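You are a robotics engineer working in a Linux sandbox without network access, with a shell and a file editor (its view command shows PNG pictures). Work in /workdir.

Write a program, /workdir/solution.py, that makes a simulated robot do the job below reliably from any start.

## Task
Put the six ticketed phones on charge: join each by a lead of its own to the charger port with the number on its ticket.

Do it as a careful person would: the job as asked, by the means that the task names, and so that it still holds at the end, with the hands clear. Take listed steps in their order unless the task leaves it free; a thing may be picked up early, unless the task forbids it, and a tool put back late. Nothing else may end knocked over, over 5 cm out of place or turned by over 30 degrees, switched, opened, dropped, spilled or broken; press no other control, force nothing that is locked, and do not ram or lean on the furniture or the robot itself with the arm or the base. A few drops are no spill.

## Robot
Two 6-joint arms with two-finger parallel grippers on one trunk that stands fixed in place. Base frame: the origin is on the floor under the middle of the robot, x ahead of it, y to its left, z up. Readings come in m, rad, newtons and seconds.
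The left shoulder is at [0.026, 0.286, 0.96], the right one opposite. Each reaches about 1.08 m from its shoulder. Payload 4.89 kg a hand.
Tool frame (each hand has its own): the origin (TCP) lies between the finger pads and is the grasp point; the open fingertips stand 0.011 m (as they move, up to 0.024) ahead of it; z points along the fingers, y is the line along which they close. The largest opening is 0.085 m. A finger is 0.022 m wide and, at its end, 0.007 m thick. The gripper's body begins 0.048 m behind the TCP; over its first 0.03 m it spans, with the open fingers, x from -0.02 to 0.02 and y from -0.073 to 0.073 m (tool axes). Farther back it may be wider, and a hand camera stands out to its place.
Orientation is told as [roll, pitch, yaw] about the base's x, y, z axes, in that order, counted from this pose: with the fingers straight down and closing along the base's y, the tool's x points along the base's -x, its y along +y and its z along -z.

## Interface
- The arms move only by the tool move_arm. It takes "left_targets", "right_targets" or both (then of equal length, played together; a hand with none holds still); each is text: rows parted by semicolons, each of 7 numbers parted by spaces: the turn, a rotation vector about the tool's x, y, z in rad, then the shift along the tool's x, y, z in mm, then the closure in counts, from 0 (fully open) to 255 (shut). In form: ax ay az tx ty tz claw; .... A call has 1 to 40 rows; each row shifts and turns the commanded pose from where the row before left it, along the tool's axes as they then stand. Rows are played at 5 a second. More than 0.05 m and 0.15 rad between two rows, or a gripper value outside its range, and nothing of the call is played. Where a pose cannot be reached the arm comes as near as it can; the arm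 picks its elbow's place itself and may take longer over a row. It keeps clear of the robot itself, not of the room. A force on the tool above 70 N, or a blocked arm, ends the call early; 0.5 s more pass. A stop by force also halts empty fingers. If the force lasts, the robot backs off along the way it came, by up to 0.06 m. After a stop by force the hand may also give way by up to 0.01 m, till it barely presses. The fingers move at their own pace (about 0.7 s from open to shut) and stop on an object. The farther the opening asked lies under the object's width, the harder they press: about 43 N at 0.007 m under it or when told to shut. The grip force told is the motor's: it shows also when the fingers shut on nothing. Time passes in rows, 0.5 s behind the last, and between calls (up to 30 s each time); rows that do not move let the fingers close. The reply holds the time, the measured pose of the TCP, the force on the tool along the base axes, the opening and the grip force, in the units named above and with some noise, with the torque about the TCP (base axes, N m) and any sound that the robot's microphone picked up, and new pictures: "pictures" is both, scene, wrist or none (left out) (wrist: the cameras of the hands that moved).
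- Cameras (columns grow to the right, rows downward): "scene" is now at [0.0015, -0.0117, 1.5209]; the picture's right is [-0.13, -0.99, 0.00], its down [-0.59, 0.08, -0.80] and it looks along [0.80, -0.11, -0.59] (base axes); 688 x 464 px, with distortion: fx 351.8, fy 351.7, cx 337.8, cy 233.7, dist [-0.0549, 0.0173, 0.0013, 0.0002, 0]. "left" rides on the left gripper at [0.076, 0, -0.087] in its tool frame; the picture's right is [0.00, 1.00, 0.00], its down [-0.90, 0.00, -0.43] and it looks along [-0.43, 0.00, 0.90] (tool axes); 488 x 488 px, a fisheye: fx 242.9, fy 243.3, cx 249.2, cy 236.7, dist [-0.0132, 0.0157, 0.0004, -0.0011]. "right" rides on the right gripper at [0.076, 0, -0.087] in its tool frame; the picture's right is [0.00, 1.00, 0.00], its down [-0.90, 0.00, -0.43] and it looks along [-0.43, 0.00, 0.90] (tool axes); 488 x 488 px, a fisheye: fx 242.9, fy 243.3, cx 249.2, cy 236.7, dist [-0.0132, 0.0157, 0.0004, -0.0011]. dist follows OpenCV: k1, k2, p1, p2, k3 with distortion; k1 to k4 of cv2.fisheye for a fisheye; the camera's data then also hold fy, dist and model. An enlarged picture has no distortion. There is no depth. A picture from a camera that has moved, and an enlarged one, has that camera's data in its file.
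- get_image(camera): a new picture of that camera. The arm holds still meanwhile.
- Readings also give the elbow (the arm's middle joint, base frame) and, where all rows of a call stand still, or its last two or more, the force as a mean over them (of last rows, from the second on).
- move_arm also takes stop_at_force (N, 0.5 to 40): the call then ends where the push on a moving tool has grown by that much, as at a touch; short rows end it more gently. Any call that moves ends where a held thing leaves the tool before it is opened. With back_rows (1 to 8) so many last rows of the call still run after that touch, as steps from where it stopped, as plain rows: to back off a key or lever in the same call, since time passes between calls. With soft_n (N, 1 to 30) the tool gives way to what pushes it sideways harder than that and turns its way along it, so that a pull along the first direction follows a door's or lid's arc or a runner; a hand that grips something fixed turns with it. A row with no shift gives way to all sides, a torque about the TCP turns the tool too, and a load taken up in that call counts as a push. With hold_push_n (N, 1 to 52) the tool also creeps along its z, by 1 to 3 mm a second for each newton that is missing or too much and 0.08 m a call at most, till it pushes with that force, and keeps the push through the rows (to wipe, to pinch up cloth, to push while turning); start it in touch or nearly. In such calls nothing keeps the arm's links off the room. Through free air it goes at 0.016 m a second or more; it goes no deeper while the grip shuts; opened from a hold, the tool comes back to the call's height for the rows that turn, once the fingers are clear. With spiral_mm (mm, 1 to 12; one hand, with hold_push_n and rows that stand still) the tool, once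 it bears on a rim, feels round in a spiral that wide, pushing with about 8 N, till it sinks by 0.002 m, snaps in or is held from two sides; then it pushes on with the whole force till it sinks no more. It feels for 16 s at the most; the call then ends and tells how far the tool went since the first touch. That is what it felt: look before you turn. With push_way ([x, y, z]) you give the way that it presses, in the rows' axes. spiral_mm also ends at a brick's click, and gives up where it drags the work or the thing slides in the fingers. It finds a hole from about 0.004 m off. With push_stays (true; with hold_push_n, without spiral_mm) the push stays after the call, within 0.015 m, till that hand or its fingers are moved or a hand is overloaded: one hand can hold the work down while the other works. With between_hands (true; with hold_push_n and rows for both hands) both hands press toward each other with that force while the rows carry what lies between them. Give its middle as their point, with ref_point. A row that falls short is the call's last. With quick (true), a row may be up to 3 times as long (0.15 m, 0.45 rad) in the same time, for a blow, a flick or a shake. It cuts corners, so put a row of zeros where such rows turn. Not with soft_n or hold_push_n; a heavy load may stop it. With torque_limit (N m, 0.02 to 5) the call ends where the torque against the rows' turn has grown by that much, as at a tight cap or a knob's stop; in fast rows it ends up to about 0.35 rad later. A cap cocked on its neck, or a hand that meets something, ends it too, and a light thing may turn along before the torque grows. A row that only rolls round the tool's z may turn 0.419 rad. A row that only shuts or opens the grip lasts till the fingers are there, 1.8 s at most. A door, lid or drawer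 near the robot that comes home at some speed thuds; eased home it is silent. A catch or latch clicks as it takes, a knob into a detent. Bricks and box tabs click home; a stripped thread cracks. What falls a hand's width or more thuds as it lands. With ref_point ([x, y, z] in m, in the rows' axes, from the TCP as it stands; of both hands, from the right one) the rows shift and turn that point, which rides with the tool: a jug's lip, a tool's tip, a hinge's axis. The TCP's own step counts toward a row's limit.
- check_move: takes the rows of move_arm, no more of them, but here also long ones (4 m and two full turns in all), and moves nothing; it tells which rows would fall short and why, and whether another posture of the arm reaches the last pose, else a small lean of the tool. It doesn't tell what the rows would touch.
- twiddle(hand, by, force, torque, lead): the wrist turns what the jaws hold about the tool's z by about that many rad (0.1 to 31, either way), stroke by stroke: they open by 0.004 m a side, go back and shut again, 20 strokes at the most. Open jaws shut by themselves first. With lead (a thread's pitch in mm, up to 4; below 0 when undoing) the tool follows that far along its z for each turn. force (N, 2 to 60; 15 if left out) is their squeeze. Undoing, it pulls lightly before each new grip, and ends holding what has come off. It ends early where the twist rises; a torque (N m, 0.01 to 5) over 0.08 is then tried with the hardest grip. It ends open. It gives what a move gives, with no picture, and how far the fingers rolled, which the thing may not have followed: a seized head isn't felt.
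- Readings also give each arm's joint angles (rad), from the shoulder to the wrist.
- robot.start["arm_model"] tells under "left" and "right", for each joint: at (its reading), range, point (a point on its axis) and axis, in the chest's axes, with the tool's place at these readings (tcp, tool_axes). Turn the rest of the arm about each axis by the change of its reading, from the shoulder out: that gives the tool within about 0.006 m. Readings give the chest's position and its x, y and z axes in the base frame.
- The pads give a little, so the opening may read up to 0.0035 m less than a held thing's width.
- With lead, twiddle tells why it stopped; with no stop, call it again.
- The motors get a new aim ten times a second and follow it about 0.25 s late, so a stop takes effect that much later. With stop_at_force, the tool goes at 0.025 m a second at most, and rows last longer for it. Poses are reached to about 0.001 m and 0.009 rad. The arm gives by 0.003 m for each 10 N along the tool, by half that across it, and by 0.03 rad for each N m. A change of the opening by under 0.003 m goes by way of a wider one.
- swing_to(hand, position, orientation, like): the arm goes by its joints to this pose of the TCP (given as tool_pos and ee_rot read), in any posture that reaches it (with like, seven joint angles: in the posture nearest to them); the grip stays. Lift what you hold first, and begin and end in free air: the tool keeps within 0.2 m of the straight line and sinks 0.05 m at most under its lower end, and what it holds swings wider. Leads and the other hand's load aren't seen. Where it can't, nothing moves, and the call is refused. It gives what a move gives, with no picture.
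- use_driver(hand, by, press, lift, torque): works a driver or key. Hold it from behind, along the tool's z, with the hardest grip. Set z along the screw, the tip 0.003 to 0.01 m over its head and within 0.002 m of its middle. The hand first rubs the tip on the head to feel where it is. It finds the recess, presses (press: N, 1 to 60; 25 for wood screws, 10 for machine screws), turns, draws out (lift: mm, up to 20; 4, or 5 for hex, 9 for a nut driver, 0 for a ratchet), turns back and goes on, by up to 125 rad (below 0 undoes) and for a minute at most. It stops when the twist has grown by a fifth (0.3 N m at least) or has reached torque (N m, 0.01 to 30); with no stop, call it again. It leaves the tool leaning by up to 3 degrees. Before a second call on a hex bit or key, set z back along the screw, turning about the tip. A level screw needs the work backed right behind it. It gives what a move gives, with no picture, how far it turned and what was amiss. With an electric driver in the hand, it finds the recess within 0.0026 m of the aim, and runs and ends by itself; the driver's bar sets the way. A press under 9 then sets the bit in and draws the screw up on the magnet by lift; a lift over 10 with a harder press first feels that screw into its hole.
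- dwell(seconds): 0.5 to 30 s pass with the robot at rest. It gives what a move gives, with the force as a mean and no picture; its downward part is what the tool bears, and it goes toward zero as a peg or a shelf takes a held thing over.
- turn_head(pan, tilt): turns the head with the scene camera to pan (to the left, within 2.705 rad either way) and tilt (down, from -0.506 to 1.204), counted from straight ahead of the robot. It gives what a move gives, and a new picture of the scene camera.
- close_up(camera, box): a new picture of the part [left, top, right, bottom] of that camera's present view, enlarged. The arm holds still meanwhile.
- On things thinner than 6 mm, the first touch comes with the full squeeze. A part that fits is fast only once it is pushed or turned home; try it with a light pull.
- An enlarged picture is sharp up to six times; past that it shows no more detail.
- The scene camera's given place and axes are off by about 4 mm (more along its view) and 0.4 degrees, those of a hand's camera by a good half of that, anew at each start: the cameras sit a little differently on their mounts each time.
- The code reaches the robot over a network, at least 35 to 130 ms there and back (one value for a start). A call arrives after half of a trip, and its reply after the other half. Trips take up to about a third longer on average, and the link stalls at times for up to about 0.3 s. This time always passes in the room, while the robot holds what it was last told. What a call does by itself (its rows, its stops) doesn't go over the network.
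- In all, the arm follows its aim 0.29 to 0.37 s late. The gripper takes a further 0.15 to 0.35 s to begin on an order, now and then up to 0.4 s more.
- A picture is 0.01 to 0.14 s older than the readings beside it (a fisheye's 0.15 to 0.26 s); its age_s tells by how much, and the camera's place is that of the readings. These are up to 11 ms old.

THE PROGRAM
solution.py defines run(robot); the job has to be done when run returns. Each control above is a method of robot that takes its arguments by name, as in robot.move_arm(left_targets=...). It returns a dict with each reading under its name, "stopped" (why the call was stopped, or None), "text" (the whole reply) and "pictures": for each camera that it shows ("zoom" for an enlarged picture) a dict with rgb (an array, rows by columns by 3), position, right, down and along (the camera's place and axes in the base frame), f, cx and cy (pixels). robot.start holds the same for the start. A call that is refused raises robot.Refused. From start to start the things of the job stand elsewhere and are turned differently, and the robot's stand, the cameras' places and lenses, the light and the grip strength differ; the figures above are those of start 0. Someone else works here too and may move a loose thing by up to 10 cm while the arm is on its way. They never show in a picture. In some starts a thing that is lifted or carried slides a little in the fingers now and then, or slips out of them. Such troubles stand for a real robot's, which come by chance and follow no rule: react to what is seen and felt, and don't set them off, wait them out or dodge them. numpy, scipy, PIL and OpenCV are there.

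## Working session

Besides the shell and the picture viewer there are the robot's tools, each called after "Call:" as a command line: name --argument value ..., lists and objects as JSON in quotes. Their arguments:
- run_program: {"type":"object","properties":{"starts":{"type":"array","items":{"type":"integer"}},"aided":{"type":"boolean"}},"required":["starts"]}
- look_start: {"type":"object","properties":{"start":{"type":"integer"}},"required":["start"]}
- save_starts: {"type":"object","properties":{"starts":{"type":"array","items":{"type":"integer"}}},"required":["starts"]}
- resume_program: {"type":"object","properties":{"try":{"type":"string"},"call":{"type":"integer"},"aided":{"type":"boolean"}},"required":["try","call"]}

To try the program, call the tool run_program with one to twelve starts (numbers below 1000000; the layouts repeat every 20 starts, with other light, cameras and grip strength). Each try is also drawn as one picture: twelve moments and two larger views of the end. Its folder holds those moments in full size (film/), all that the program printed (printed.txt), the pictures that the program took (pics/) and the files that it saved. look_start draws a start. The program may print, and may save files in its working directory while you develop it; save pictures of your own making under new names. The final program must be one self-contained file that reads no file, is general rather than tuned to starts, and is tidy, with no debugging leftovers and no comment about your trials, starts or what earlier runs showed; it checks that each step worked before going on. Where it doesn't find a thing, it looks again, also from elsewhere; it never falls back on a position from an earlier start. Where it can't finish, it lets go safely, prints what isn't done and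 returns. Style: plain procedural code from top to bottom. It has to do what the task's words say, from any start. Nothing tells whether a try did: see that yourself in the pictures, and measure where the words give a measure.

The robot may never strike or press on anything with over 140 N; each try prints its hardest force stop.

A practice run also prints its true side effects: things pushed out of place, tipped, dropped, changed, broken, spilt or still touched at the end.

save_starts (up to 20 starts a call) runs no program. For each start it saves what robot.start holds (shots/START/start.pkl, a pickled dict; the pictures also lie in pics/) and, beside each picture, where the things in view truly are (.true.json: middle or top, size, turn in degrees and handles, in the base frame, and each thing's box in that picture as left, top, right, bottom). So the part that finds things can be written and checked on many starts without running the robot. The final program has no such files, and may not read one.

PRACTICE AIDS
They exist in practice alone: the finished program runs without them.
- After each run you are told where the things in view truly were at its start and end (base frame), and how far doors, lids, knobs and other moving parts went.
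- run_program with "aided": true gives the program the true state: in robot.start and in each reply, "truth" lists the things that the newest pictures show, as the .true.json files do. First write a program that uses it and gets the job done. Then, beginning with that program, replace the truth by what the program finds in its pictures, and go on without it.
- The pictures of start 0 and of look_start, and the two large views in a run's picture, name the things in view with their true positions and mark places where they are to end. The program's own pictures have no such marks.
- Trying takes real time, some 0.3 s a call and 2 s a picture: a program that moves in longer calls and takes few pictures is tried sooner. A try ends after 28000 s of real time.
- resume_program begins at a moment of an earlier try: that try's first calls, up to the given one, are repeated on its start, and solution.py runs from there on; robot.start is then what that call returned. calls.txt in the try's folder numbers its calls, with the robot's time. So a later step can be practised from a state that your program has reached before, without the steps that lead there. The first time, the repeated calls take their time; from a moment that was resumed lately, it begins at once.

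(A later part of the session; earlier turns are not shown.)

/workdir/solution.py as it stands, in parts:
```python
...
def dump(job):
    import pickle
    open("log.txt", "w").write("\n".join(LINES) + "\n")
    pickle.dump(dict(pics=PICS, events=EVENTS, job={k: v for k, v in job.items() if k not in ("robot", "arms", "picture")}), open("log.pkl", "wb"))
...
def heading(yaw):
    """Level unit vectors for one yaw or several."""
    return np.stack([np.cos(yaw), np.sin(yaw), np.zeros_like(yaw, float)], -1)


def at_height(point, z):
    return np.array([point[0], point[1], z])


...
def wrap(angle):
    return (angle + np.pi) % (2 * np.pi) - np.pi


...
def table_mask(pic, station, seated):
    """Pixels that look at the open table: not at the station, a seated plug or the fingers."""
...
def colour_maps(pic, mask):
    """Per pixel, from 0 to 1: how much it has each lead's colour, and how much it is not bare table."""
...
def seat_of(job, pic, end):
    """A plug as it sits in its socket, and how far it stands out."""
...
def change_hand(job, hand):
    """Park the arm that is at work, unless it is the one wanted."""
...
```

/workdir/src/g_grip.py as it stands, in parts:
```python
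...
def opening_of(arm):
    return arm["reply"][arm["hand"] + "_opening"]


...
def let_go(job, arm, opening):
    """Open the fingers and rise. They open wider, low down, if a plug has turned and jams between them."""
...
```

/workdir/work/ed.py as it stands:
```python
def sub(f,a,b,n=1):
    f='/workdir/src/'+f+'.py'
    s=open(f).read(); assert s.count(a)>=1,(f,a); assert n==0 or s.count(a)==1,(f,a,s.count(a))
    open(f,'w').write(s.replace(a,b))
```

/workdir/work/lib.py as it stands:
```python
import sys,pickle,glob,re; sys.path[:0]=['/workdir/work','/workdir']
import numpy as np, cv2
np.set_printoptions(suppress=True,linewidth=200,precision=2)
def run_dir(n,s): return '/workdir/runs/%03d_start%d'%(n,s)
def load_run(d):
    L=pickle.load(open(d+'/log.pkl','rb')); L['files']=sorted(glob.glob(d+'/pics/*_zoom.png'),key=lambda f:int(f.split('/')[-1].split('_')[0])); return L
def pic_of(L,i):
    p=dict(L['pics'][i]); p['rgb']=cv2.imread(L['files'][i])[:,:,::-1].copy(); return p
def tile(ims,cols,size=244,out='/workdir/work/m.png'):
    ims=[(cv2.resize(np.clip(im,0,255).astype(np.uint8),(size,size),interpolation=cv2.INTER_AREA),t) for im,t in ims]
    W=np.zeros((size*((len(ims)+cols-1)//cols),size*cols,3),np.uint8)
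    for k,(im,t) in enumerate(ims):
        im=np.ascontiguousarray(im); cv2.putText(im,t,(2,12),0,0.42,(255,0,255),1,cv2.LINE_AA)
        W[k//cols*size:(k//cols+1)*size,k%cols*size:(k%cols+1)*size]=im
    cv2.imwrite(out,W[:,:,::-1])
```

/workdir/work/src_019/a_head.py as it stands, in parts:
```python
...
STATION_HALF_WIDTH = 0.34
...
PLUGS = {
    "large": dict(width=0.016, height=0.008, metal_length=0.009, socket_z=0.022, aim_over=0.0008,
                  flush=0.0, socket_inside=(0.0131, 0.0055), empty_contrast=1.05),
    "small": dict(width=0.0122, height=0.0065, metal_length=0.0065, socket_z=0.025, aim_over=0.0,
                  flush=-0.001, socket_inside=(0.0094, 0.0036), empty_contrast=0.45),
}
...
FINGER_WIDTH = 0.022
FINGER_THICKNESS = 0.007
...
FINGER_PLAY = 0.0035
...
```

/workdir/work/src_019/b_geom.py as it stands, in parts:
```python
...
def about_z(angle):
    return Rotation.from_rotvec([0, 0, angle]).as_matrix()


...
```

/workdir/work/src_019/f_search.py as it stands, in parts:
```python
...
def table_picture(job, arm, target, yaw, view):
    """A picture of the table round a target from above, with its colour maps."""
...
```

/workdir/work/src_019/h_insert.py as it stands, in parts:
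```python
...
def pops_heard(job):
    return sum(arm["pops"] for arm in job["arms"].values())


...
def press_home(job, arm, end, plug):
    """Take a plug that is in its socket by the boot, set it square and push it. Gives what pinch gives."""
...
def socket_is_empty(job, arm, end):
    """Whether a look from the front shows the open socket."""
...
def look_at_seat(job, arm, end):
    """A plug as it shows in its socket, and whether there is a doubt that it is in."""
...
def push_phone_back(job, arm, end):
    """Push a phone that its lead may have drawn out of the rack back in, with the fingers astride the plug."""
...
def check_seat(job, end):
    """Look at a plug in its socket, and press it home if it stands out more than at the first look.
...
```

View /workdir/work/m.png

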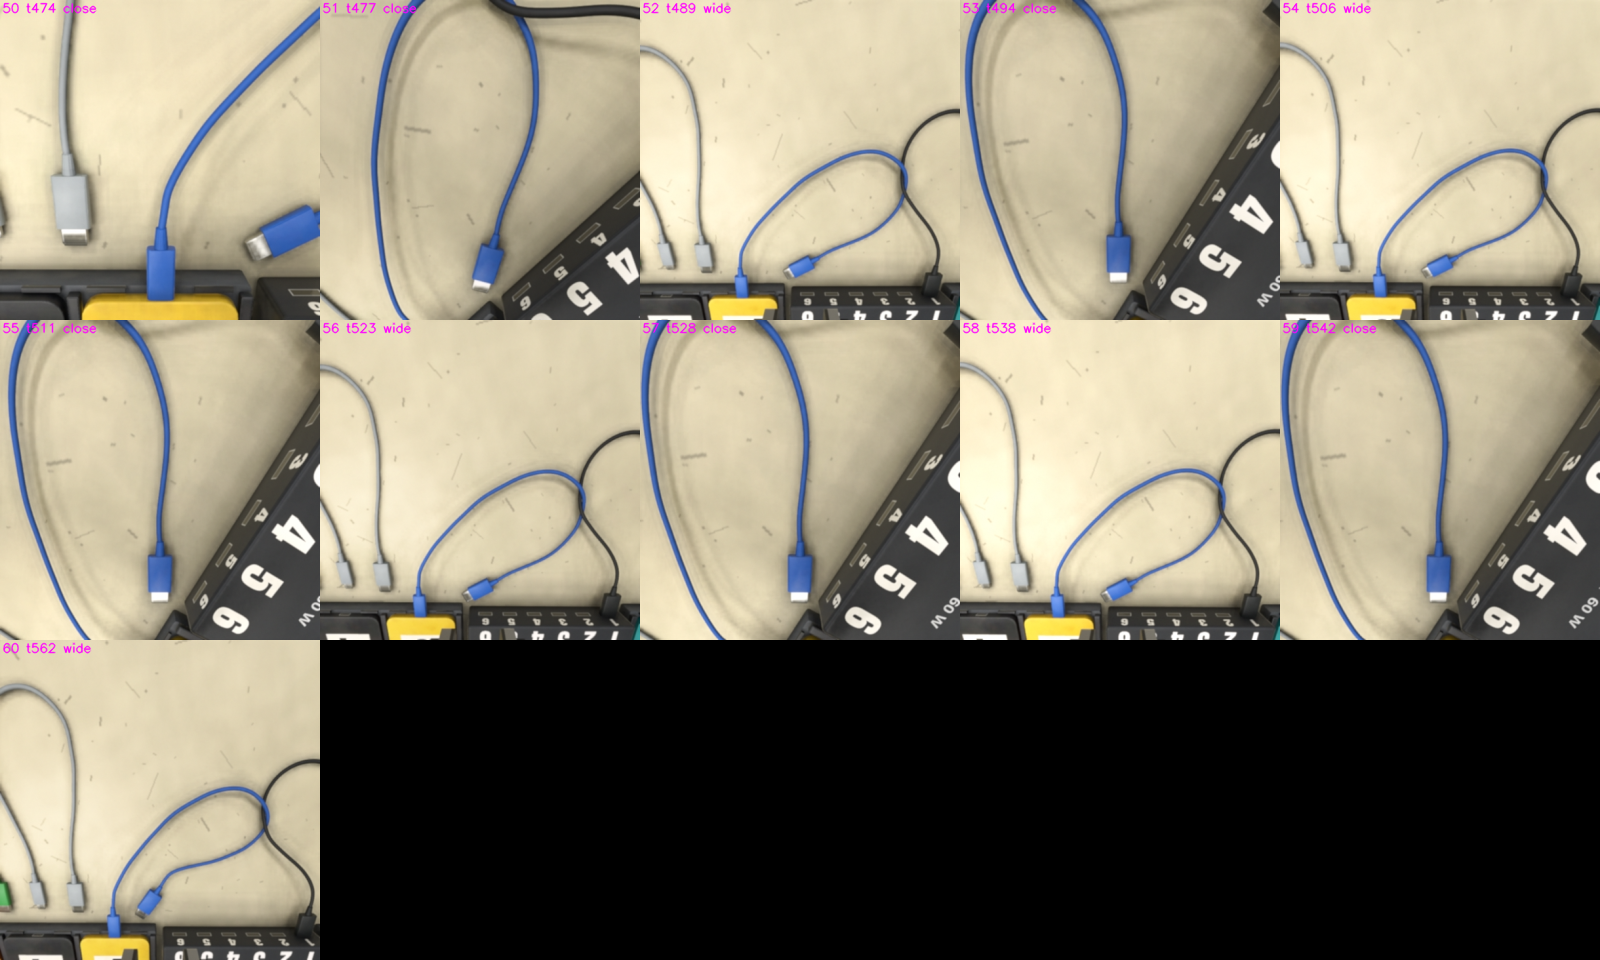

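```bash
cd /workdir/work && ls ../runs/019_start190 && cat > t20.py <<'EOF'
from lib import *
import solution as S
from multiprocessing import Pool
def one(d):
    L=load_run(d); job=L['job']; st=job['station']; out=[]; first={}
    for l in open(d+'/log.txt'):
        if l.startswith('GRIP'): first.pop(tuple(l.split()[1:3]),None)
        if l.startswith('SEAT'):
            _,i,c,k,*r=l.split(); p=pic_of(L,int(i)); end=[e for e in job['ends'] if e['colour']==c and e['kind']==k][0]
            p['mask']=S.table_mask(p,st,[]); p['maps']=S.colour_maps(p,p['mask'])
            plug,o=S.seat_of(job,p,end)
            left=S.heading(st['yaw']+np.pi/2)
            sides=[left@(plug['centre']-b*S.heading(plug['yaw'])-end['socket']) for b in (0,0.008,0.012)]
            f=first.setdefault((c,k),(sides,int(i)))
            out.append((d.split('/')[-1],int(i),c,k,f[1]==int(i),plug['score'],1000*o,np.degrees(S.wrap(plug['yaw']-st['yaw'])),1000*np.array(sides),1000*(np.array(sides)-f[0])))
    return out
ds=sorted(glob.glob('/workdir/runs/019_*')+glob.glob('/workdir/runs/014_*'))
R=sum(Pool(2).map(one,ds),[])
pickle.dump(R,open('t20.pkl','wb'))
F=np.array([r[8] for r in R if r[4]]); D=np.array([r[9] for r in R if not r[4]])
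print(np.percentile(F,[0,1,5,50,95,99,100],axis=0)); print(np.percentile(np.abs(D),[50,80,90,95,99,100],axis=0))
for r in R:
    if not r[4] and abs(r[9][1])>1.2: print(r[0],r[1],r[2],r[3],'%.2f out %.1f yaw %.1f'%r[5:8],r[8],r[9])
EOF
python3 t20.py
```

```text
calls.txt
film
film.png
log.pkl
log.txt
pics
printed.txt
solution.py
[[-1.79 -1.44 -1.72]
 [-1.35 -1.26 -1.33]
 [-0.8  -0.66 -0.66]
 [ 0.    0.    0.  ]
 [ 0.73  0.67  0.68]
 [ 1.15  0.9   0.91]
 [ 1.84  1.25  1.31]]
[[0.18 0.18 0.18]
 [0.5  0.42 0.46]
 [0.68 0.6  0.66]
 [1.1  0.94 0.89]
 [1.94 2.56 2.87]
 [5.52 8.24 9.6 ]]
014_start104 95 red large 0.99 out 2.5 yaw -3.8 [0.37 0.91 1.17] [0.87 1.3  1.51]
014_start104 100 red small 0.99 out 1.8 yaw -4.6 [2.07 2.71 3.03] [1.9  2.54 2.86]
014_start108 93 red small 0.98 out 0.0 yaw 4.6 [-3.43 -4.07 -4.39] [-2.29 -2.82 -3.09]
014_start128 96 red small 0.98 out 0.0 yaw 1.5 [-1.   -1.21 -1.32] [-1.18 -1.28 -1.34]
014_start132 115 blue small 0.94 out 0.2 yaw 3.1 [-1.47 -1.89 -2.11] [-1.61 -2.25 -2.57]
019_start190 87 black small 0.89 out -1.2 yaw 8.4 [-3.04 -4.21 -4.79] [-1.53 -2.91 -3.6 ]
019_start208 93 red small 0.98 out -0.5 yaw 3.1 [-1.4  -1.82 -2.04] [-1.07 -1.39 -1.55]
019_start224 99 red large 0.99 out 1.9 yaw -5.3 [0.99 1.73 2.11] [0.49 1.23 1.61]
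019_start252 96 blue small 0.93 out 0.8 yaw 3.1 [-0.49 -0.92 -1.13] [-1.14 -1.78 -2.1 ]
019_start252 97 blue large 0.95 out 2.5 yaw 19.9 [-5.2  -7.92 -9.28] [-5.52 -8.24 -9.6 ]
019_start292 91 blue small 0.89 out 1.3 yaw -2.3 [2.05 2.37 2.53] [1.56 1.77 1.88]
```

```bash
cd /workdir/work && python3 - <<'EOF'
from ed import sub
sub('a_head','STATION_HALF_WIDTH = 0.34\n','STATION_HALF_WIDTH = 0.34\nCHARGER_HALF_WIDTH = 0.086\n')
sub('a_head','FINGER_PLAY = 0.0035\n','FINGER_PLAY = 0.0035\nKNUCKLE = 0.009  # how much thicker a finger is at the height of the charger\'s top\n')
sub('e_plugs','''    things taller than a cable on the table, those barred by the station, and those on top of the lead."""''','''    things taller than a cable on the table, by the station, by the charger, and those on top of the lead."""''')
sub('e_plugs','''                barred=flat[(x > -0.003) & (np.abs(y) < STATION_HALF_WIDTH)],
''','''                barred=flat[(x > -0.003) & (np.abs(y) < STATION_HALF_WIDTH)],
                charger=flat[(x > -0.001) & (np.abs(y) < CHARGER_HALF_WIDTH)],
''')
sub('e_plugs','''        swept = [FINGER_WIDTH / 2 + 0.001, width / 2 + FINGER_PLAY + FINGER_THICKNESS + 0.001, 1]
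        taken, tall, barred, on_body = [np.all(np.abs((clutter[name] - point) @ about_z(yaw)) < swept, 1).sum()
                                        for name in ("taken", "tall", "barred", "on_body")]
        cost = 500 * abs(shift + 0.005) + crossed + tall + 2 * max(on_body - 8, 0) + 200 * (barred > 0)
''','''        swept = np.array([FINGER_WIDTH / 2 + 0.001, width / 2 + FINGER_PLAY + FINGER_THICKNESS + 0.001, 1])
        taken, tall, barred, on_body, charger = [
            np.all(np.abs((clutter[name] - point) @ about_z(yaw)) < swept + [0, wider, 0], 1).sum()
            for name, wider in (("taken", 0), ("tall", 0), ("barred", 0), ("on_body", 0), ("charger", KNUCKLE))]
        cost = 500 * abs(shift + 0.005) + crossed + tall + 2 * max(on_body - 8, 0)
        cost += 200 * (barred > 0) + 40 * (charger > 0)
''')
sub('e_plugs','''    """A plug as it sits in its socket, and how far it stands out."""''','''    """A plug as it sits in its socket, with how far it stands out and how far its rear stands aside."""''')
sub('e_plugs','''    return plug, heading(yaw) @ (home - plug["centre"]) - PLUGS[end["kind"]]["flush"]
''','''    out = heading(yaw) @ (home - plug["centre"]) - PLUGS[end["kind"]]["flush"]
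    aside = heading(yaw + np.pi / 2) @ (plug["centre"] - 0.008 * heading(plug["yaw"]) - home)
    return plug, np.array([out, aside])
''')
sub('g_grip','''    """Lower what is held until the tool is at a height or it touches, and leave it there."""''','''    """Lower what is held until the tool is at a height or it touches, and leave it there with room to turn."""''')
sub('g_grip','''    let_go(job, arm, opening_of(arm) + 2 * FINGER_PLAY)
''','''    let_go(job, arm, opening_of(arm) + 0.016)
''')
sub('h_insert','''    plug, out = seat_of(job, table_picture(job, arm, end["socket"] - 0.024 * heading(yaw), yaw, "seat"), end)
    if end["first_look"] is None:
        end["first_look"] = np.clip(out, -0.002, 0.001)
    end["out"] = out - end["first_look"]
''','''    plug, offsets = seat_of(job, table_picture(job, arm, end["socket"] - 0.024 * heading(yaw), yaw, "seat"), end)
    if end["first_look"] is None:
        end["first_look"] = np.clip(offsets, -0.002, [0.001, 0.002])
    out, aside = offsets - end["first_look"]
    end["out"] = max(out, abs(aside) / 2)
''')
sub('h_insert','1000 * out, 1000 * end["out"], float(np.degrees(wrap(plug["yaw"] - yaw))))','1000 * offsets[0], 1000 * end["out"], float(np.degrees(wrap(plug["yaw"] - yaw))), 1000 * aside)')
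EOF
sed -n '/^def check_seat(/,/^# ====/p' ../src/h_insert.py
```

```text
def check_seat(job, end):
    """Look at a plug in its socket, and press it home if it stands out more than at the first look.
    It counts as loose again if nothing like it is there, or if a doubt is borne out by the open socket
    showing or by the fingers finding no boot."""
    arm, yaw = change_hand(job, end["hand"]), job["station"]["yaw"]
    end["pops"] = pops_heard(job)
    for presses in range(3):
        plug, doubtful = look_at_seat(job, arm, end)
        if doubtful and end["kind"] == "small" and presses == 0:
            push_phone_back(job, arm, end)
            plug, doubtful = look_at_seat(job, arm, end)
        if plug["score"] < 0.3 or doubtful and socket_is_empty(job, arm, end):
            break
        home = end["out"] < 0.001 * (1 + presses) and (presses > 0 or not doubtful)
        if home or presses == 2:
            return
        if press_home(job, arm, end, plug) is False and doubtful:
            break
    end["seated"] = False
    end["seen"]["centre"] = at_height(end["socket"] - 0.03 * heading(yaw), job["station"]["origin"][2])


def check_seats(job):
    seated = [end for end in job["ends"] if end["seated"]]
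    for end in sorted(seated, key=lambda end: (end["hand"] != job["hand"], end["socket"][1])):
        check_seat(job, end)


# ================================================================ keeping the loose plugs in order
```

```bash
cd /workdir/work && python3 - <<'EOF'
from ed import sub
s=open('/workdir/src/h_insert.py').read()
a=s.index('def check_seat(job, end):'); b=s.index('# ================================================================ keeping')
s=s[:a]+'''def check_seat(job, end, pressed=0):
    """Look at a plug in its socket, and press it home if it stands out more than at the first look; less is
    asked after each pressing. It counts as loose again if nothing like it is there, or if a doubt is borne
    out by the open socket showing or by the fingers finding no boot. True if it was pressed and is in."""
    arm, yaw = change_hand(job, end["hand"]), job["station"]["yaw"]
    end["pops"] = pops_heard(job)
    for presses in range(pressed, 3):
        plug, doubtful = look_at_seat(job, arm, end)
        if end["kind"] == "small" and presses == pressed and (plug["score"] < 0.3 or end["out"] > 0.004):
            push_phone_back(job, arm, end)
            plug, doubtful = look_at_seat(job, arm, end)
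        if plug["score"] < 0.3 or doubtful and socket_is_empty(job, arm, end):
            break
        home = end["out"] < 0.001 * (1 + presses) and (presses > 0 or not doubtful)
        if home or presses == 2:
            return presses > pressed
        if press_home(job, arm, end, plug) is False and doubtful:
            break
    end["seated"] = False
    end["seen"]["centre"] = at_height(end["socket"] - 0.03 * heading(yaw), job["station"]["origin"][2])
    return False


def check_seats(job):
    """Check all seats, and once more if a plug was pressed, which may have disturbed its neighbours."""
    for pressed in range(2):
        seated = [end for end in job["ends"] if end["seated"]]
        seated.sort(key=lambda end: (end["hand"] != job["hand"], end["socket"][1]))
        if not any([check_seat(job, end, pressed) for end in seated]):
            return


'''+s[b:]
open('/workdir/src/h_insert.py','w').write(s)
EOF
cd .. && work/build.sh && python3 -c "
import re
s=open('solution.py').read()
print([ (i+1,len(l)) for i,l in enumerate(s.split('\n')) if len(l)>120 and '#DBG' not in l])"; sed -n 1,200p work/t12.py | head -30
```

```text
[(79, 192), (85, 147), (1067, 146), (1185, 132), (1223, 141)]
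# offline: choose_grip on run pictures. usage: t12.py RUN START [first last]
from lib import *
import solution as S, time
run,start=int(sys.argv[1]),int(sys.argv[2]); a,b=(int(sys.argv[3]),int(sys.argv[4])) if len(sys.argv)>3 else (0,999)
L=load_run(run_dir(run,start)); st=L['job']['station']
kind_of={e[1]:(e[0],e[2]) for e in L['events'] if e[0] in('wide','close')}
ims=[];cache={}
for e in L['events']:
    if e[0]!='seen' or not a<=e[1]<=b or kind_of[e[1]][0]!='close': continue
    i=e[1]
    pic=pic_of(L,i); seated=kind_of[i][1]
    pic['mask']=S.table_mask(pic,st,seated); pic['maps']=S.colour_maps(pic,pic['mask'])
    job=dict(station=st,ends=[dict(seated=True,socket=s) for k,s in seated])
    plug=e[4]; t=time.time(); g=S.choose_grip(job,pic,plug,[]); t=time.time()-t
    o=plug['grip']
    print(i,e[2],e[3],'old s%.0f l%.0f c%.0f'%(1000*o['shift'],1000*o['lift'],o['cost']),'new s%.0f l%.1f t%d c%.0f cov%d n%d'%(1000*g['shift'],1000*g['lift'],g['true'],g['cost'],g['covered'],len(g['course'])),'%.2fs'%t)
    if g['cost']>5 or o['cost']>5:
        im=pic['rgb'].copy()
        for p,_ in g['course']: cv2.circle(im,tuple(int(v) for v in S.project(pic,p)),3,(255,255,0),-1)
        c=S.at_height(g['point'],st['origin'][2]+.003)
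        for sgn in(-1,1):
            cc=c+sgn*S.heading(g['yaw']+np.pi/2)*(g['width']/2+S.FINGER_PLAY+.0035)
            q=S.project(pic,S.outline(cc,g['yaw'],.007,.022)[[0,2,8,6]]).astype(np.int32); cv2.polylines(im,[q],True,(0,255,255),2)
        ims.append((im,'%d %s %s c%.0f t%d'%(i,e[2],e[3][0],g['cost'],g['true'])))
if ims: tile(ims[:20],5,300)
```

```bash
cd /workdir; ls src work runs | head -100; wc -l solution.py src/*
```

```text
runs:
002_start3
003_start3
004_start3
005_start3
006_start0
006_start3
006_start6
006_start9
007_start0
007_start6
008_start0
008_start1
009_start0
009_start12
009_start18
009_start6
010_start21
010_start22
010_start23
010_start24
010_start25
010_start29
010_start32
010_start33
010_start35
010_start36
010_start37
010_start39
011_start27
011_start28
011_start30
011_start31
011_start34
011_start40
011_start45
011_start46
011_start52
011_start53
011_start58
011_start59
012_start41
012_start42
012_start47
012_start48
012_start65
012_start72
012_start73
012_start79
013_start100
013_start101
013_start102
013_start103
013_start112
013_start113
013_start114
013_start115
013_start116
013_start117
013_start118
013_start119
014_start104
014_start105
014_start106
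014_start107
014_start108
014_start109
014_start110
014_start111
014_start128
014_start132
014_start133
014_start139
015_start124
015_start125
015_start127
015_start144
015_start148
015_start152
015_start153
015_start159
015_start168
015_start172
015_start173
015_start179
016_start152
016_start159
016_start168
016_start184
016_start188
016_start192
016_start193
016_start199
016_start204
016_start212
016_start213
016_start219
017_start152
018_start152
019_start190
  1560 solution.py
    86 src/a_head.py
   105 src/b_geom.py
   140 src/c_move.py
   216 src/d_station.py
   304 src/e_plugs.py
   116 src/f_search.py
   207 src/g_grip.py
   255 src/h_insert.py
    28 src/z_arm.py
   131 src/z_run.py
    30 src/z_survey.py
  3178 total
```

```bash
cd /workdir; cat src/a_head* src/b_geom* src/c_move*
```

```text
"""Put six ticketed phones on charge, each by its own lead to the port with its ticket's number.

Lengths are in metres and angles in radians. The charger and the two phone racks stand in one
row, the "station". Its frame has the origin on the table under the middle of the charger's
front, x pointing into the ports, y to the left and z up.
"""
import cv2
import numpy as np
from scipy.optimize import least_squares, linear_sum_assignment
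from scipy.spatial.transform import Rotation

# ---------------------------------------------------------------- the shapes of things
TABLE_GUESS = 0.74
TABLE_HALF_WIDTH = 0.38
STATION_HALF_WIDTH = 0.34
CHARGER_HALF_WIDTH = 0.086
PORT_Y = 0.026 * np.array([2.5, 1.5, 0.5, -0.5, -1.5, -2.5])
PHONE_Y = np.array([0.2937, 0.2135, 0.1333, -0.1333, -0.2135, -0.2937])
TICKET_DIGIT = dict(x=0.047, z=0.0295, width=0.0265, height=0.038)
PORT_DIGIT = dict(x=0.0185, z=0.045, width=0.013, height=0.021)
BODY_LENGTH = 0.024
BOOT_WIDTH = 0.006
CABLE_WIDTH = 0.0036
ROW_X = -0.038
PLUGS = {
    "large": dict(width=0.016, height=0.008, metal_length=0.009, socket_z=0.022, aim_over=0.0008,
                  flush=0.0, socket_inside=(0.0131, 0.0055), empty_contrast=1.05),
    "small": dict(width=0.0122, height=0.0065, metal_length=0.0065, socket_z=0.025, aim_over=0.0,
                  flush=-0.001, socket_inside=(0.0094, 0.0036), empty_contrast=0.45),
}
# Tints are logarithms of red over green and of blue over green, counted from the table's.
LEAD_TINTS = {"red": (0.85, 0.06), "blue": (-0.45, 0.64), "green": (-0.68, -0.38)}
LEADS = ("white", "grey", "black", *LEAD_TINTS)
DIGIT_SHAPES = """
...###.... ..#####... ...####... .....###.. .########. ...#####..
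.#####.... .########. .########. .....###.. .########. ..#######.
######.... ####..###. .###..###. ....####.. .##....... .###..###.
##..###... ###....### ###....### ...##.##.. .##....... ###.......
....###... .......### .......##. ...##.##.. .##....... ###.......
....###... ......###. ......###. ..##..##.. .#######.. ###.####..
....###... .....####. ....####.. ..##..##.. #########. #########.
....###... ....####.. ....#####. .##...##.. ###...#### ###....###
....###... ...###.... .......### ##....##.. .......### ###....###
....###... ..###..... .......### ########## .......### ###....###
....###... .###...... ###....### ########## .......### ###....###
....###... ####...... ####..#### ......##.. ###...#### .###..####
########## ########## .########. ......##.. .########. ..#######.
########## ########## ...#####.. ......##.. ..#####... ...#####..
"""
DIGITS = [np.array([[c == "#" for c in line.split()[k]] for line in DIGIT_SHAPES.split("\n")[1:-1]],
                   np.float32) for k in range(6)]

# ---------------------------------------------------------------- the robot
HANDS = ("left", "right")
FINGERS_DOWN = np.diag([-1.0, 1.0, -1.0])
FINGERTIP = 0.024
FINGER_WIDTH = 0.022
FINGER_THICKNESS = 0.007
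FULL_OPENING = 0.085
FINGER_PLAY = 0.0035
KNUCKLE = 0.009  # how much thicker a finger is at the height of the charger's top
GRIP_DEPTH = 0.0054  # any deeper, and the thick part of a finger meets the plug in the next port
SHUT = 255
TRAVEL_HEIGHT = 0.08
CARRY_HEIGHT = 0.062
PUSH_FORCE = 20
ARM_GIVE = 0.0003
# Sideways and upward offsets with which a plug is offered to its socket, for a first and a second grip.
AIMS = (((0, 0), (0, 0.0018), (0, -0.0018), (0, 0.0036)), ((0, 0), (0.0015, 0), (-0.0015, 0), (0, -0.0036)))
MOST_MOVES = 18
HEAD_VIEWS = ((0, 0.8), (0.3, 0.7), (-0.3, 0.7), (0, 0.95))
# Views of the table: the camera's distance and lean, the field's size and how far it is set back.
VIEWS = {"wide": (0.26, 0.3, 0.24, 0), "plug": (0.18, 0.18, 0.155, 0.031), "seat": (0.18, 0.18, 0.125, 0.016)}
PARK = {"left": np.array([0.42, 0.47, 1.02]), "right": np.array([0.42, -0.47, 1.02])}
#DBG{
COUNT, PICS, EVENTS, LINES = [0], {}, [], []
FAULTS, RNG, PROBE = 0, [None], False
def note(*a):
    LINES.append(" ".join(np.array2string(x, precision=2, suppress_small=True, max_line_width=300) if isinstance(x, np.ndarray) else "%.2f" % x if isinstance(x, float) else str(x) for x in a))
def event(*a):
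    EVENTS.append(a)
def dump(job):
    import pickle
    open("log.txt", "w").write("\n".join(LINES) + "\n")
    pickle.dump(dict(pics=PICS, events=EVENTS, job={k: v for k, v in job.items() if k not in ("robot", "arms", "picture")}), open("log.pkl", "wb"))
#DBG}


# ================================================================ geometry
def about_z(angle):
    return Rotation.from_rotvec([0, 0, angle]).as_matrix()


def heading(yaw):
    """Level unit vectors for one yaw or several."""
    return np.stack([np.cos(yaw), np.sin(yaw), np.zeros_like(yaw, float)], -1)


def at_height(point, z):
    return np.array([point[0], point[1], z])


def tool_axes(yaw, pitch=0.0):
    return Rotation.from_euler("xyz", [0, pitch, yaw]).as_matrix() @ FINGERS_DOWN


def wrap(angle):
    return (angle + np.pi) % (2 * np.pi) - np.pi


def in_base(station, x, y, z):
    return station["origin"] + about_z(station["yaw"]) @ np.array([x, y, z])


def in_station(station, points):
    return (points - station["origin"]) @ about_z(station["yaw"])


def camera_axes(pic):
    return np.column_stack([pic["right"], pic["down"], pic["along"]])


def project(pic, points):
    """Pixel (column, row) of points given in the base frame."""
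    x, y, z = np.moveaxis((np.asarray(points) - pic["position"]) @ camera_axes(pic), -1, 0)
    if pic.get("model") == "fisheye":
        r = np.hypot(x, y) + 1e-12
        angle = np.arctan2(r, z)
        bent = angle * np.polyval([*pic["dist"][::-1], 1], angle ** 2)
        a, b = x / r * bent, y / r * bent
    else:
        a, b = x / np.maximum(z, 1e-6), y / np.maximum(z, 1e-6)
        if pic.get("model"):
            r2 = np.minimum(a * a + b * b, 3.0)
            scale = 1 + pic["dist"][0] * r2 + pic["dist"][1] * r2 ** 2
            a, b = a * scale, b * scale
    return np.stack([pic["f"] * a + pic["cx"], pic.get("fy", pic["f"]) * b + pic["cy"]], -1)


def seen_at(pic, point, z):
    """Where the line of sight through a point has the height z."""
    sight = point - pic["position"]
    return pic["position"] + sight * (z - pic["position"][2]) / sight[2]


def in_view(pic, points):
    uv = project(pic, points)
    return bool(np.all((uv > 0) & (uv < np.array(pic["rgb"].shape[1::-1]) - 1)))


def sample(pic, points):
    """Colours of a grid of points, and which of them lie inside the picture."""
    uv = project(pic, points).astype(np.float32)
    rows, cols = pic["rgb"].shape[:2]
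    seen = (uv[..., 0] > 0) & (uv[..., 0] < cols - 1) & (uv[..., 1] > 0) & (uv[..., 1] < rows - 1)
    rgb = cv2.remap(pic["rgb"].astype(np.float32), uv[..., 0], uv[..., 1], cv2.INTER_LINEAR,
                    borderMode=cv2.BORDER_REPLICATE)
    return rgb, seen


def grid(centre, across, down, width, height, step):
    """Points on a plane round a centre, laid out like the pixels of a picture."""
    cols = np.arange(-round(width / 2 / step), round(width / 2 / step) + 1) * step
    rows = np.arange(-round(height / 2 / step), round(height / 2 / step) + 1) * step
    return centre + cols[None, :, None] * across + rows[:, None, None] * down


def flat_grid(centre, yaw, width, length, step):
    """A level grid as seen from above, with the direction yaw pointing up."""
    axes = about_z(yaw)
    return grid(centre, -axes[:, 1], -axes[:, 0], width, length, step)


def peak(score):
    """Row, column (to a fraction of a pixel) and value of the highest point."""
    r, c = np.unravel_index(np.argmax(score), score.shape)
    place = []
    for line, i in ((score[:, c], r), (score[r], c)):
        bend = line[i - 1] - 2 * line[i] + line[i + 1] if 0 < i < len(line) - 1 else 0
        place.append(i + 0.5 * (line[i - 1] - line[i + 1]) / bend if bend < 0 else float(i))
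    return place[0], place[1], float(score[r, c])


def grid_point(points, row, col):
    return points[0, 0] + row * (points[1, 0] - points[0, 0]) + col * (points[0, 1] - points[0, 0])


def window(image, row, col, half_rows, half_cols):
    """A part of an image round a pixel, with the part's first row and column."""
    r0, c0 = max(int(round(row)) - half_rows, 0), max(int(round(col)) - half_cols, 0)
    return image[r0:int(round(row)) + half_rows + 1, c0:int(round(col)) + half_cols + 1], r0, c0


# ================================================================ moving and taking pictures
def measured_pose(reply, hand):
    turn = Rotation.from_euler("xyz", reply[hand + "_ee_rot"]).as_matrix()
    return np.array(reply[hand + "_tool_pos"], float), turn @ FINGERS_DOWN


def new_arm(start, hand):
    """What the program keeps about an arm: its commanded pose, last readings and camera."""
    pos, axes = measured_pose(start, hand)
    pic = start["pictures"][hand]
    lens = {k: v for k, v in pic.items() if k != "rgb"}
    return dict(hand=hand, pos=pos, axes=axes, way=np.zeros(3), claw=0, reply=start, readings=3, pops=0,
                lens=lens, mount_pos=axes.T @ (pic["position"] - pos), mount_axes=axes.T @ camera_axes(pic),
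                mount_error=np.zeros(6), column=np.array(start["arm_model"][hand]["point"][0][:2]))


def claw_for(opening):
    return int(np.clip(round(255 * (1 - opening / FULL_OPENING)), 0, 255))


def leg_rows(arm, pos, axes=None, step=0.045, count=None):
    """Rows of a straight leg from the commanded pose, which is advanced to the leg's end."""
    axes = arm["axes"] if axes is None else axes
    turn = Rotation.from_matrix(arm["axes"].T @ axes).as_rotvec()
    shift = pos - arm["pos"]
    count = count or int(max(1, np.ceil(np.linalg.norm(shift) / step), np.ceil(np.linalg.norm(turn) / 0.14)))
    rows = []
    for _ in range(count):
        numbers = [*(turn / count), *(1000 * arm["axes"].T @ shift / count)]
        rows.append(" ".join("%.5f" % n for n in numbers) + " %d" % arm["claw"])
        arm["axes"] = arm["axes"] @ Rotation.from_rotvec(turn / count).as_matrix()
    arm["pos"], arm["axes"], arm["way"] = np.array(pos, float), axes, shift / (np.linalg.norm(shift) + 1e-9)
    return rows


def still_rows(arm, count=1):
    return ["0 0 0 0 0 0 %d" % arm["claw"]] * count


def note_reply(arm, reply, pushing=False):
    """Keep the readings. The record of the commanded pose is a running mean of what they show;
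    after a push or a stop, it is set along the way that the tool went."""
    arm["reply"] = reply
    arm["pops"] += "pop" in reply["text"]
    pos, axes = measured_pose(reply, arm["hand"])
    shift, turn = pos - arm["pos"], Rotation.from_matrix(arm["axes"].T @ axes).as_rotvec()
    note("  mv", arm["hand"][0], reply["time"], 1000 * shift, 1000 * turn, reply[arm["hand"] + "_force"], 1000 * reply[arm["hand"] + "_opening"], "c%.1f g%.1f" % (85 - arm["claw"] / 3, reply[arm["hand"] + "_grip_force"]), (reply["stopped"] or "")[:90], [l for l in reply["text"].split("\n") if "heard" in l] or "")  #DBG
    way = -arm["axes"][:, 0] if pushing else arm["way"]
    on_its_way = np.linalg.norm(np.cross(way, shift)) < 0.005 and np.linalg.norm(turn) < 0.04
    if on_its_way and (pushing or reply["stopped"]):
        force = np.array(reply[arm["hand"] + "_force"]) * (pushing and not reply["stopped"])
        arm["pos"] = arm["pos"] + way * (way @ (shift - ARM_GIVE * force))
        arm["readings"] = 3
        return
    if reply["stopped"] or np.linalg.norm(shift) > 0.008 or np.linalg.norm(turn) > 0.04:
        arm["readings"] = 0
    share = 1 / min(arm["readings"] + 1, 8)
    arm["readings"] += 1
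    arm["pos"] = arm["pos"] + share * shift
    arm["axes"] = arm["axes"] @ Rotation.from_rotvec(share * turn).as_matrix()


def play(robot, arm, rows, **options):
    """Play any number of rows with one arm, up to the first stop."""
    for first in range(0, len(rows), 40):
        reply = robot.move_arm(**{arm["hand"] + "_targets": ";".join(rows[first:first + 40])}, **options)
        if reply["stopped"]:
            break
    note_reply(arm, reply, "hold_push_n" in options)
    return reply


def trim(robot, arm, place, tolerance, point=np.zeros(3)):
    """Take out the arm's play: nudge a point of the tool to a place, within a tolerance for each axis."""
    for _ in range(4):
        pos, axes = measured_pose(arm["reply"], arm["hand"])
        miss = place - pos - axes @ point
        if arm["reply"]["stopped"] or np.all(np.abs(miss) < tolerance) or np.linalg.norm(miss) > 0.008:
            return
        play(robot, arm, leg_rows(arm, arm["pos"] + 0.8 * miss), stop_at_force=4)


def play_both(robot, arms, rows):
    """Play rows with both arms at once, up to the first stop."""
    count = max(len(rows[hand]) for hand in HANDS)
    rows = {hand: rows[hand] + still_rows(arms[hand], count - len(rows[hand])) for hand in HANDS}
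    for first in range(0, count, 40):
        reply = robot.move_arm(**{hand + "_targets": ";".join(rows[hand][first:first + 40]) for hand in HANDS})
        if reply["stopped"]:
            break
    for hand in HANDS:
        note_reply(arms[hand], reply)


def with_pose(pic, position, axes):
    return dict(pic, position=position, right=axes[:, 0], down=axes[:, 1], along=axes[:, 2])


def corrected(pic, mount_error):
    axes = camera_axes(pic)
    return with_pose(dict(pic, uncorrected=pic), pic["position"] + axes @ mount_error[:3],
                     axes @ Rotation.from_rotvec(mount_error[3:]).as_matrix())


def enlarge(robot, camera, view, size, points):
    """An enlarged picture of a camera that takes in the given points."""
    uv = project(view, points).reshape(-1, 2)
    low, high = np.clip(uv.min(0), 0, np.array(size) - 20), np.clip(uv.max(0), 0, size)
    high = np.maximum(high, low + 20)
    COUNT[0] += 1  #DBG
    return robot.close_up(camera=camera, box=[int(n) for n in (*low, *high)])["pictures"]["zoom"]


def hand_picture(robot, arm, points):
    pos, axes = measured_pose(arm["reply"], arm["hand"])
    view = with_pose(arm["lens"], pos + axes @ arm["mount_pos"], axes @ arm["mount_axes"])
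    size = robot.start["pictures"][arm["hand"]]["rgb"].shape[1::-1]
    pic = corrected(enlarge(robot, arm["hand"], view, size, points), arm["mount_error"])
    pic["index"] = COUNT[0] - 1  #DBG
    PICS[pic["index"]] = dict({k: v for k, v in pic.items() if k not in ("rgb", "uncorrected")}, tool_pos=pos, tool_axes=axes)  #DBG
    return dict(pic, tool_pos=pos, tool_axes=axes)


def scene_picture(robot, view, points):
    return enlarge(robot, "scene", view, view["rgb"].shape[1::-1], points)


def outline(centre, yaw, width, length):
    """Corners and side middles of a level rectangle."""
    steps = [(i * length / 2, j * width / 2, 0) for i in (-1, 0, 1) for j in (-1, 0, 1)]
    return centre + np.array(steps) @ about_z(yaw).T


def viewing_place(arm, target, axes, distance, lean):
    """The TCP's place from which the camera sees a target this far off and this far over its axis."""
    camera = axes @ arm["mount_axes"]
    sight = np.cos(lean) * camera[:, 2] - np.sin(lean) * camera[:, 1]
    return target - distance * sight - axes @ arm["mount_pos"]
```

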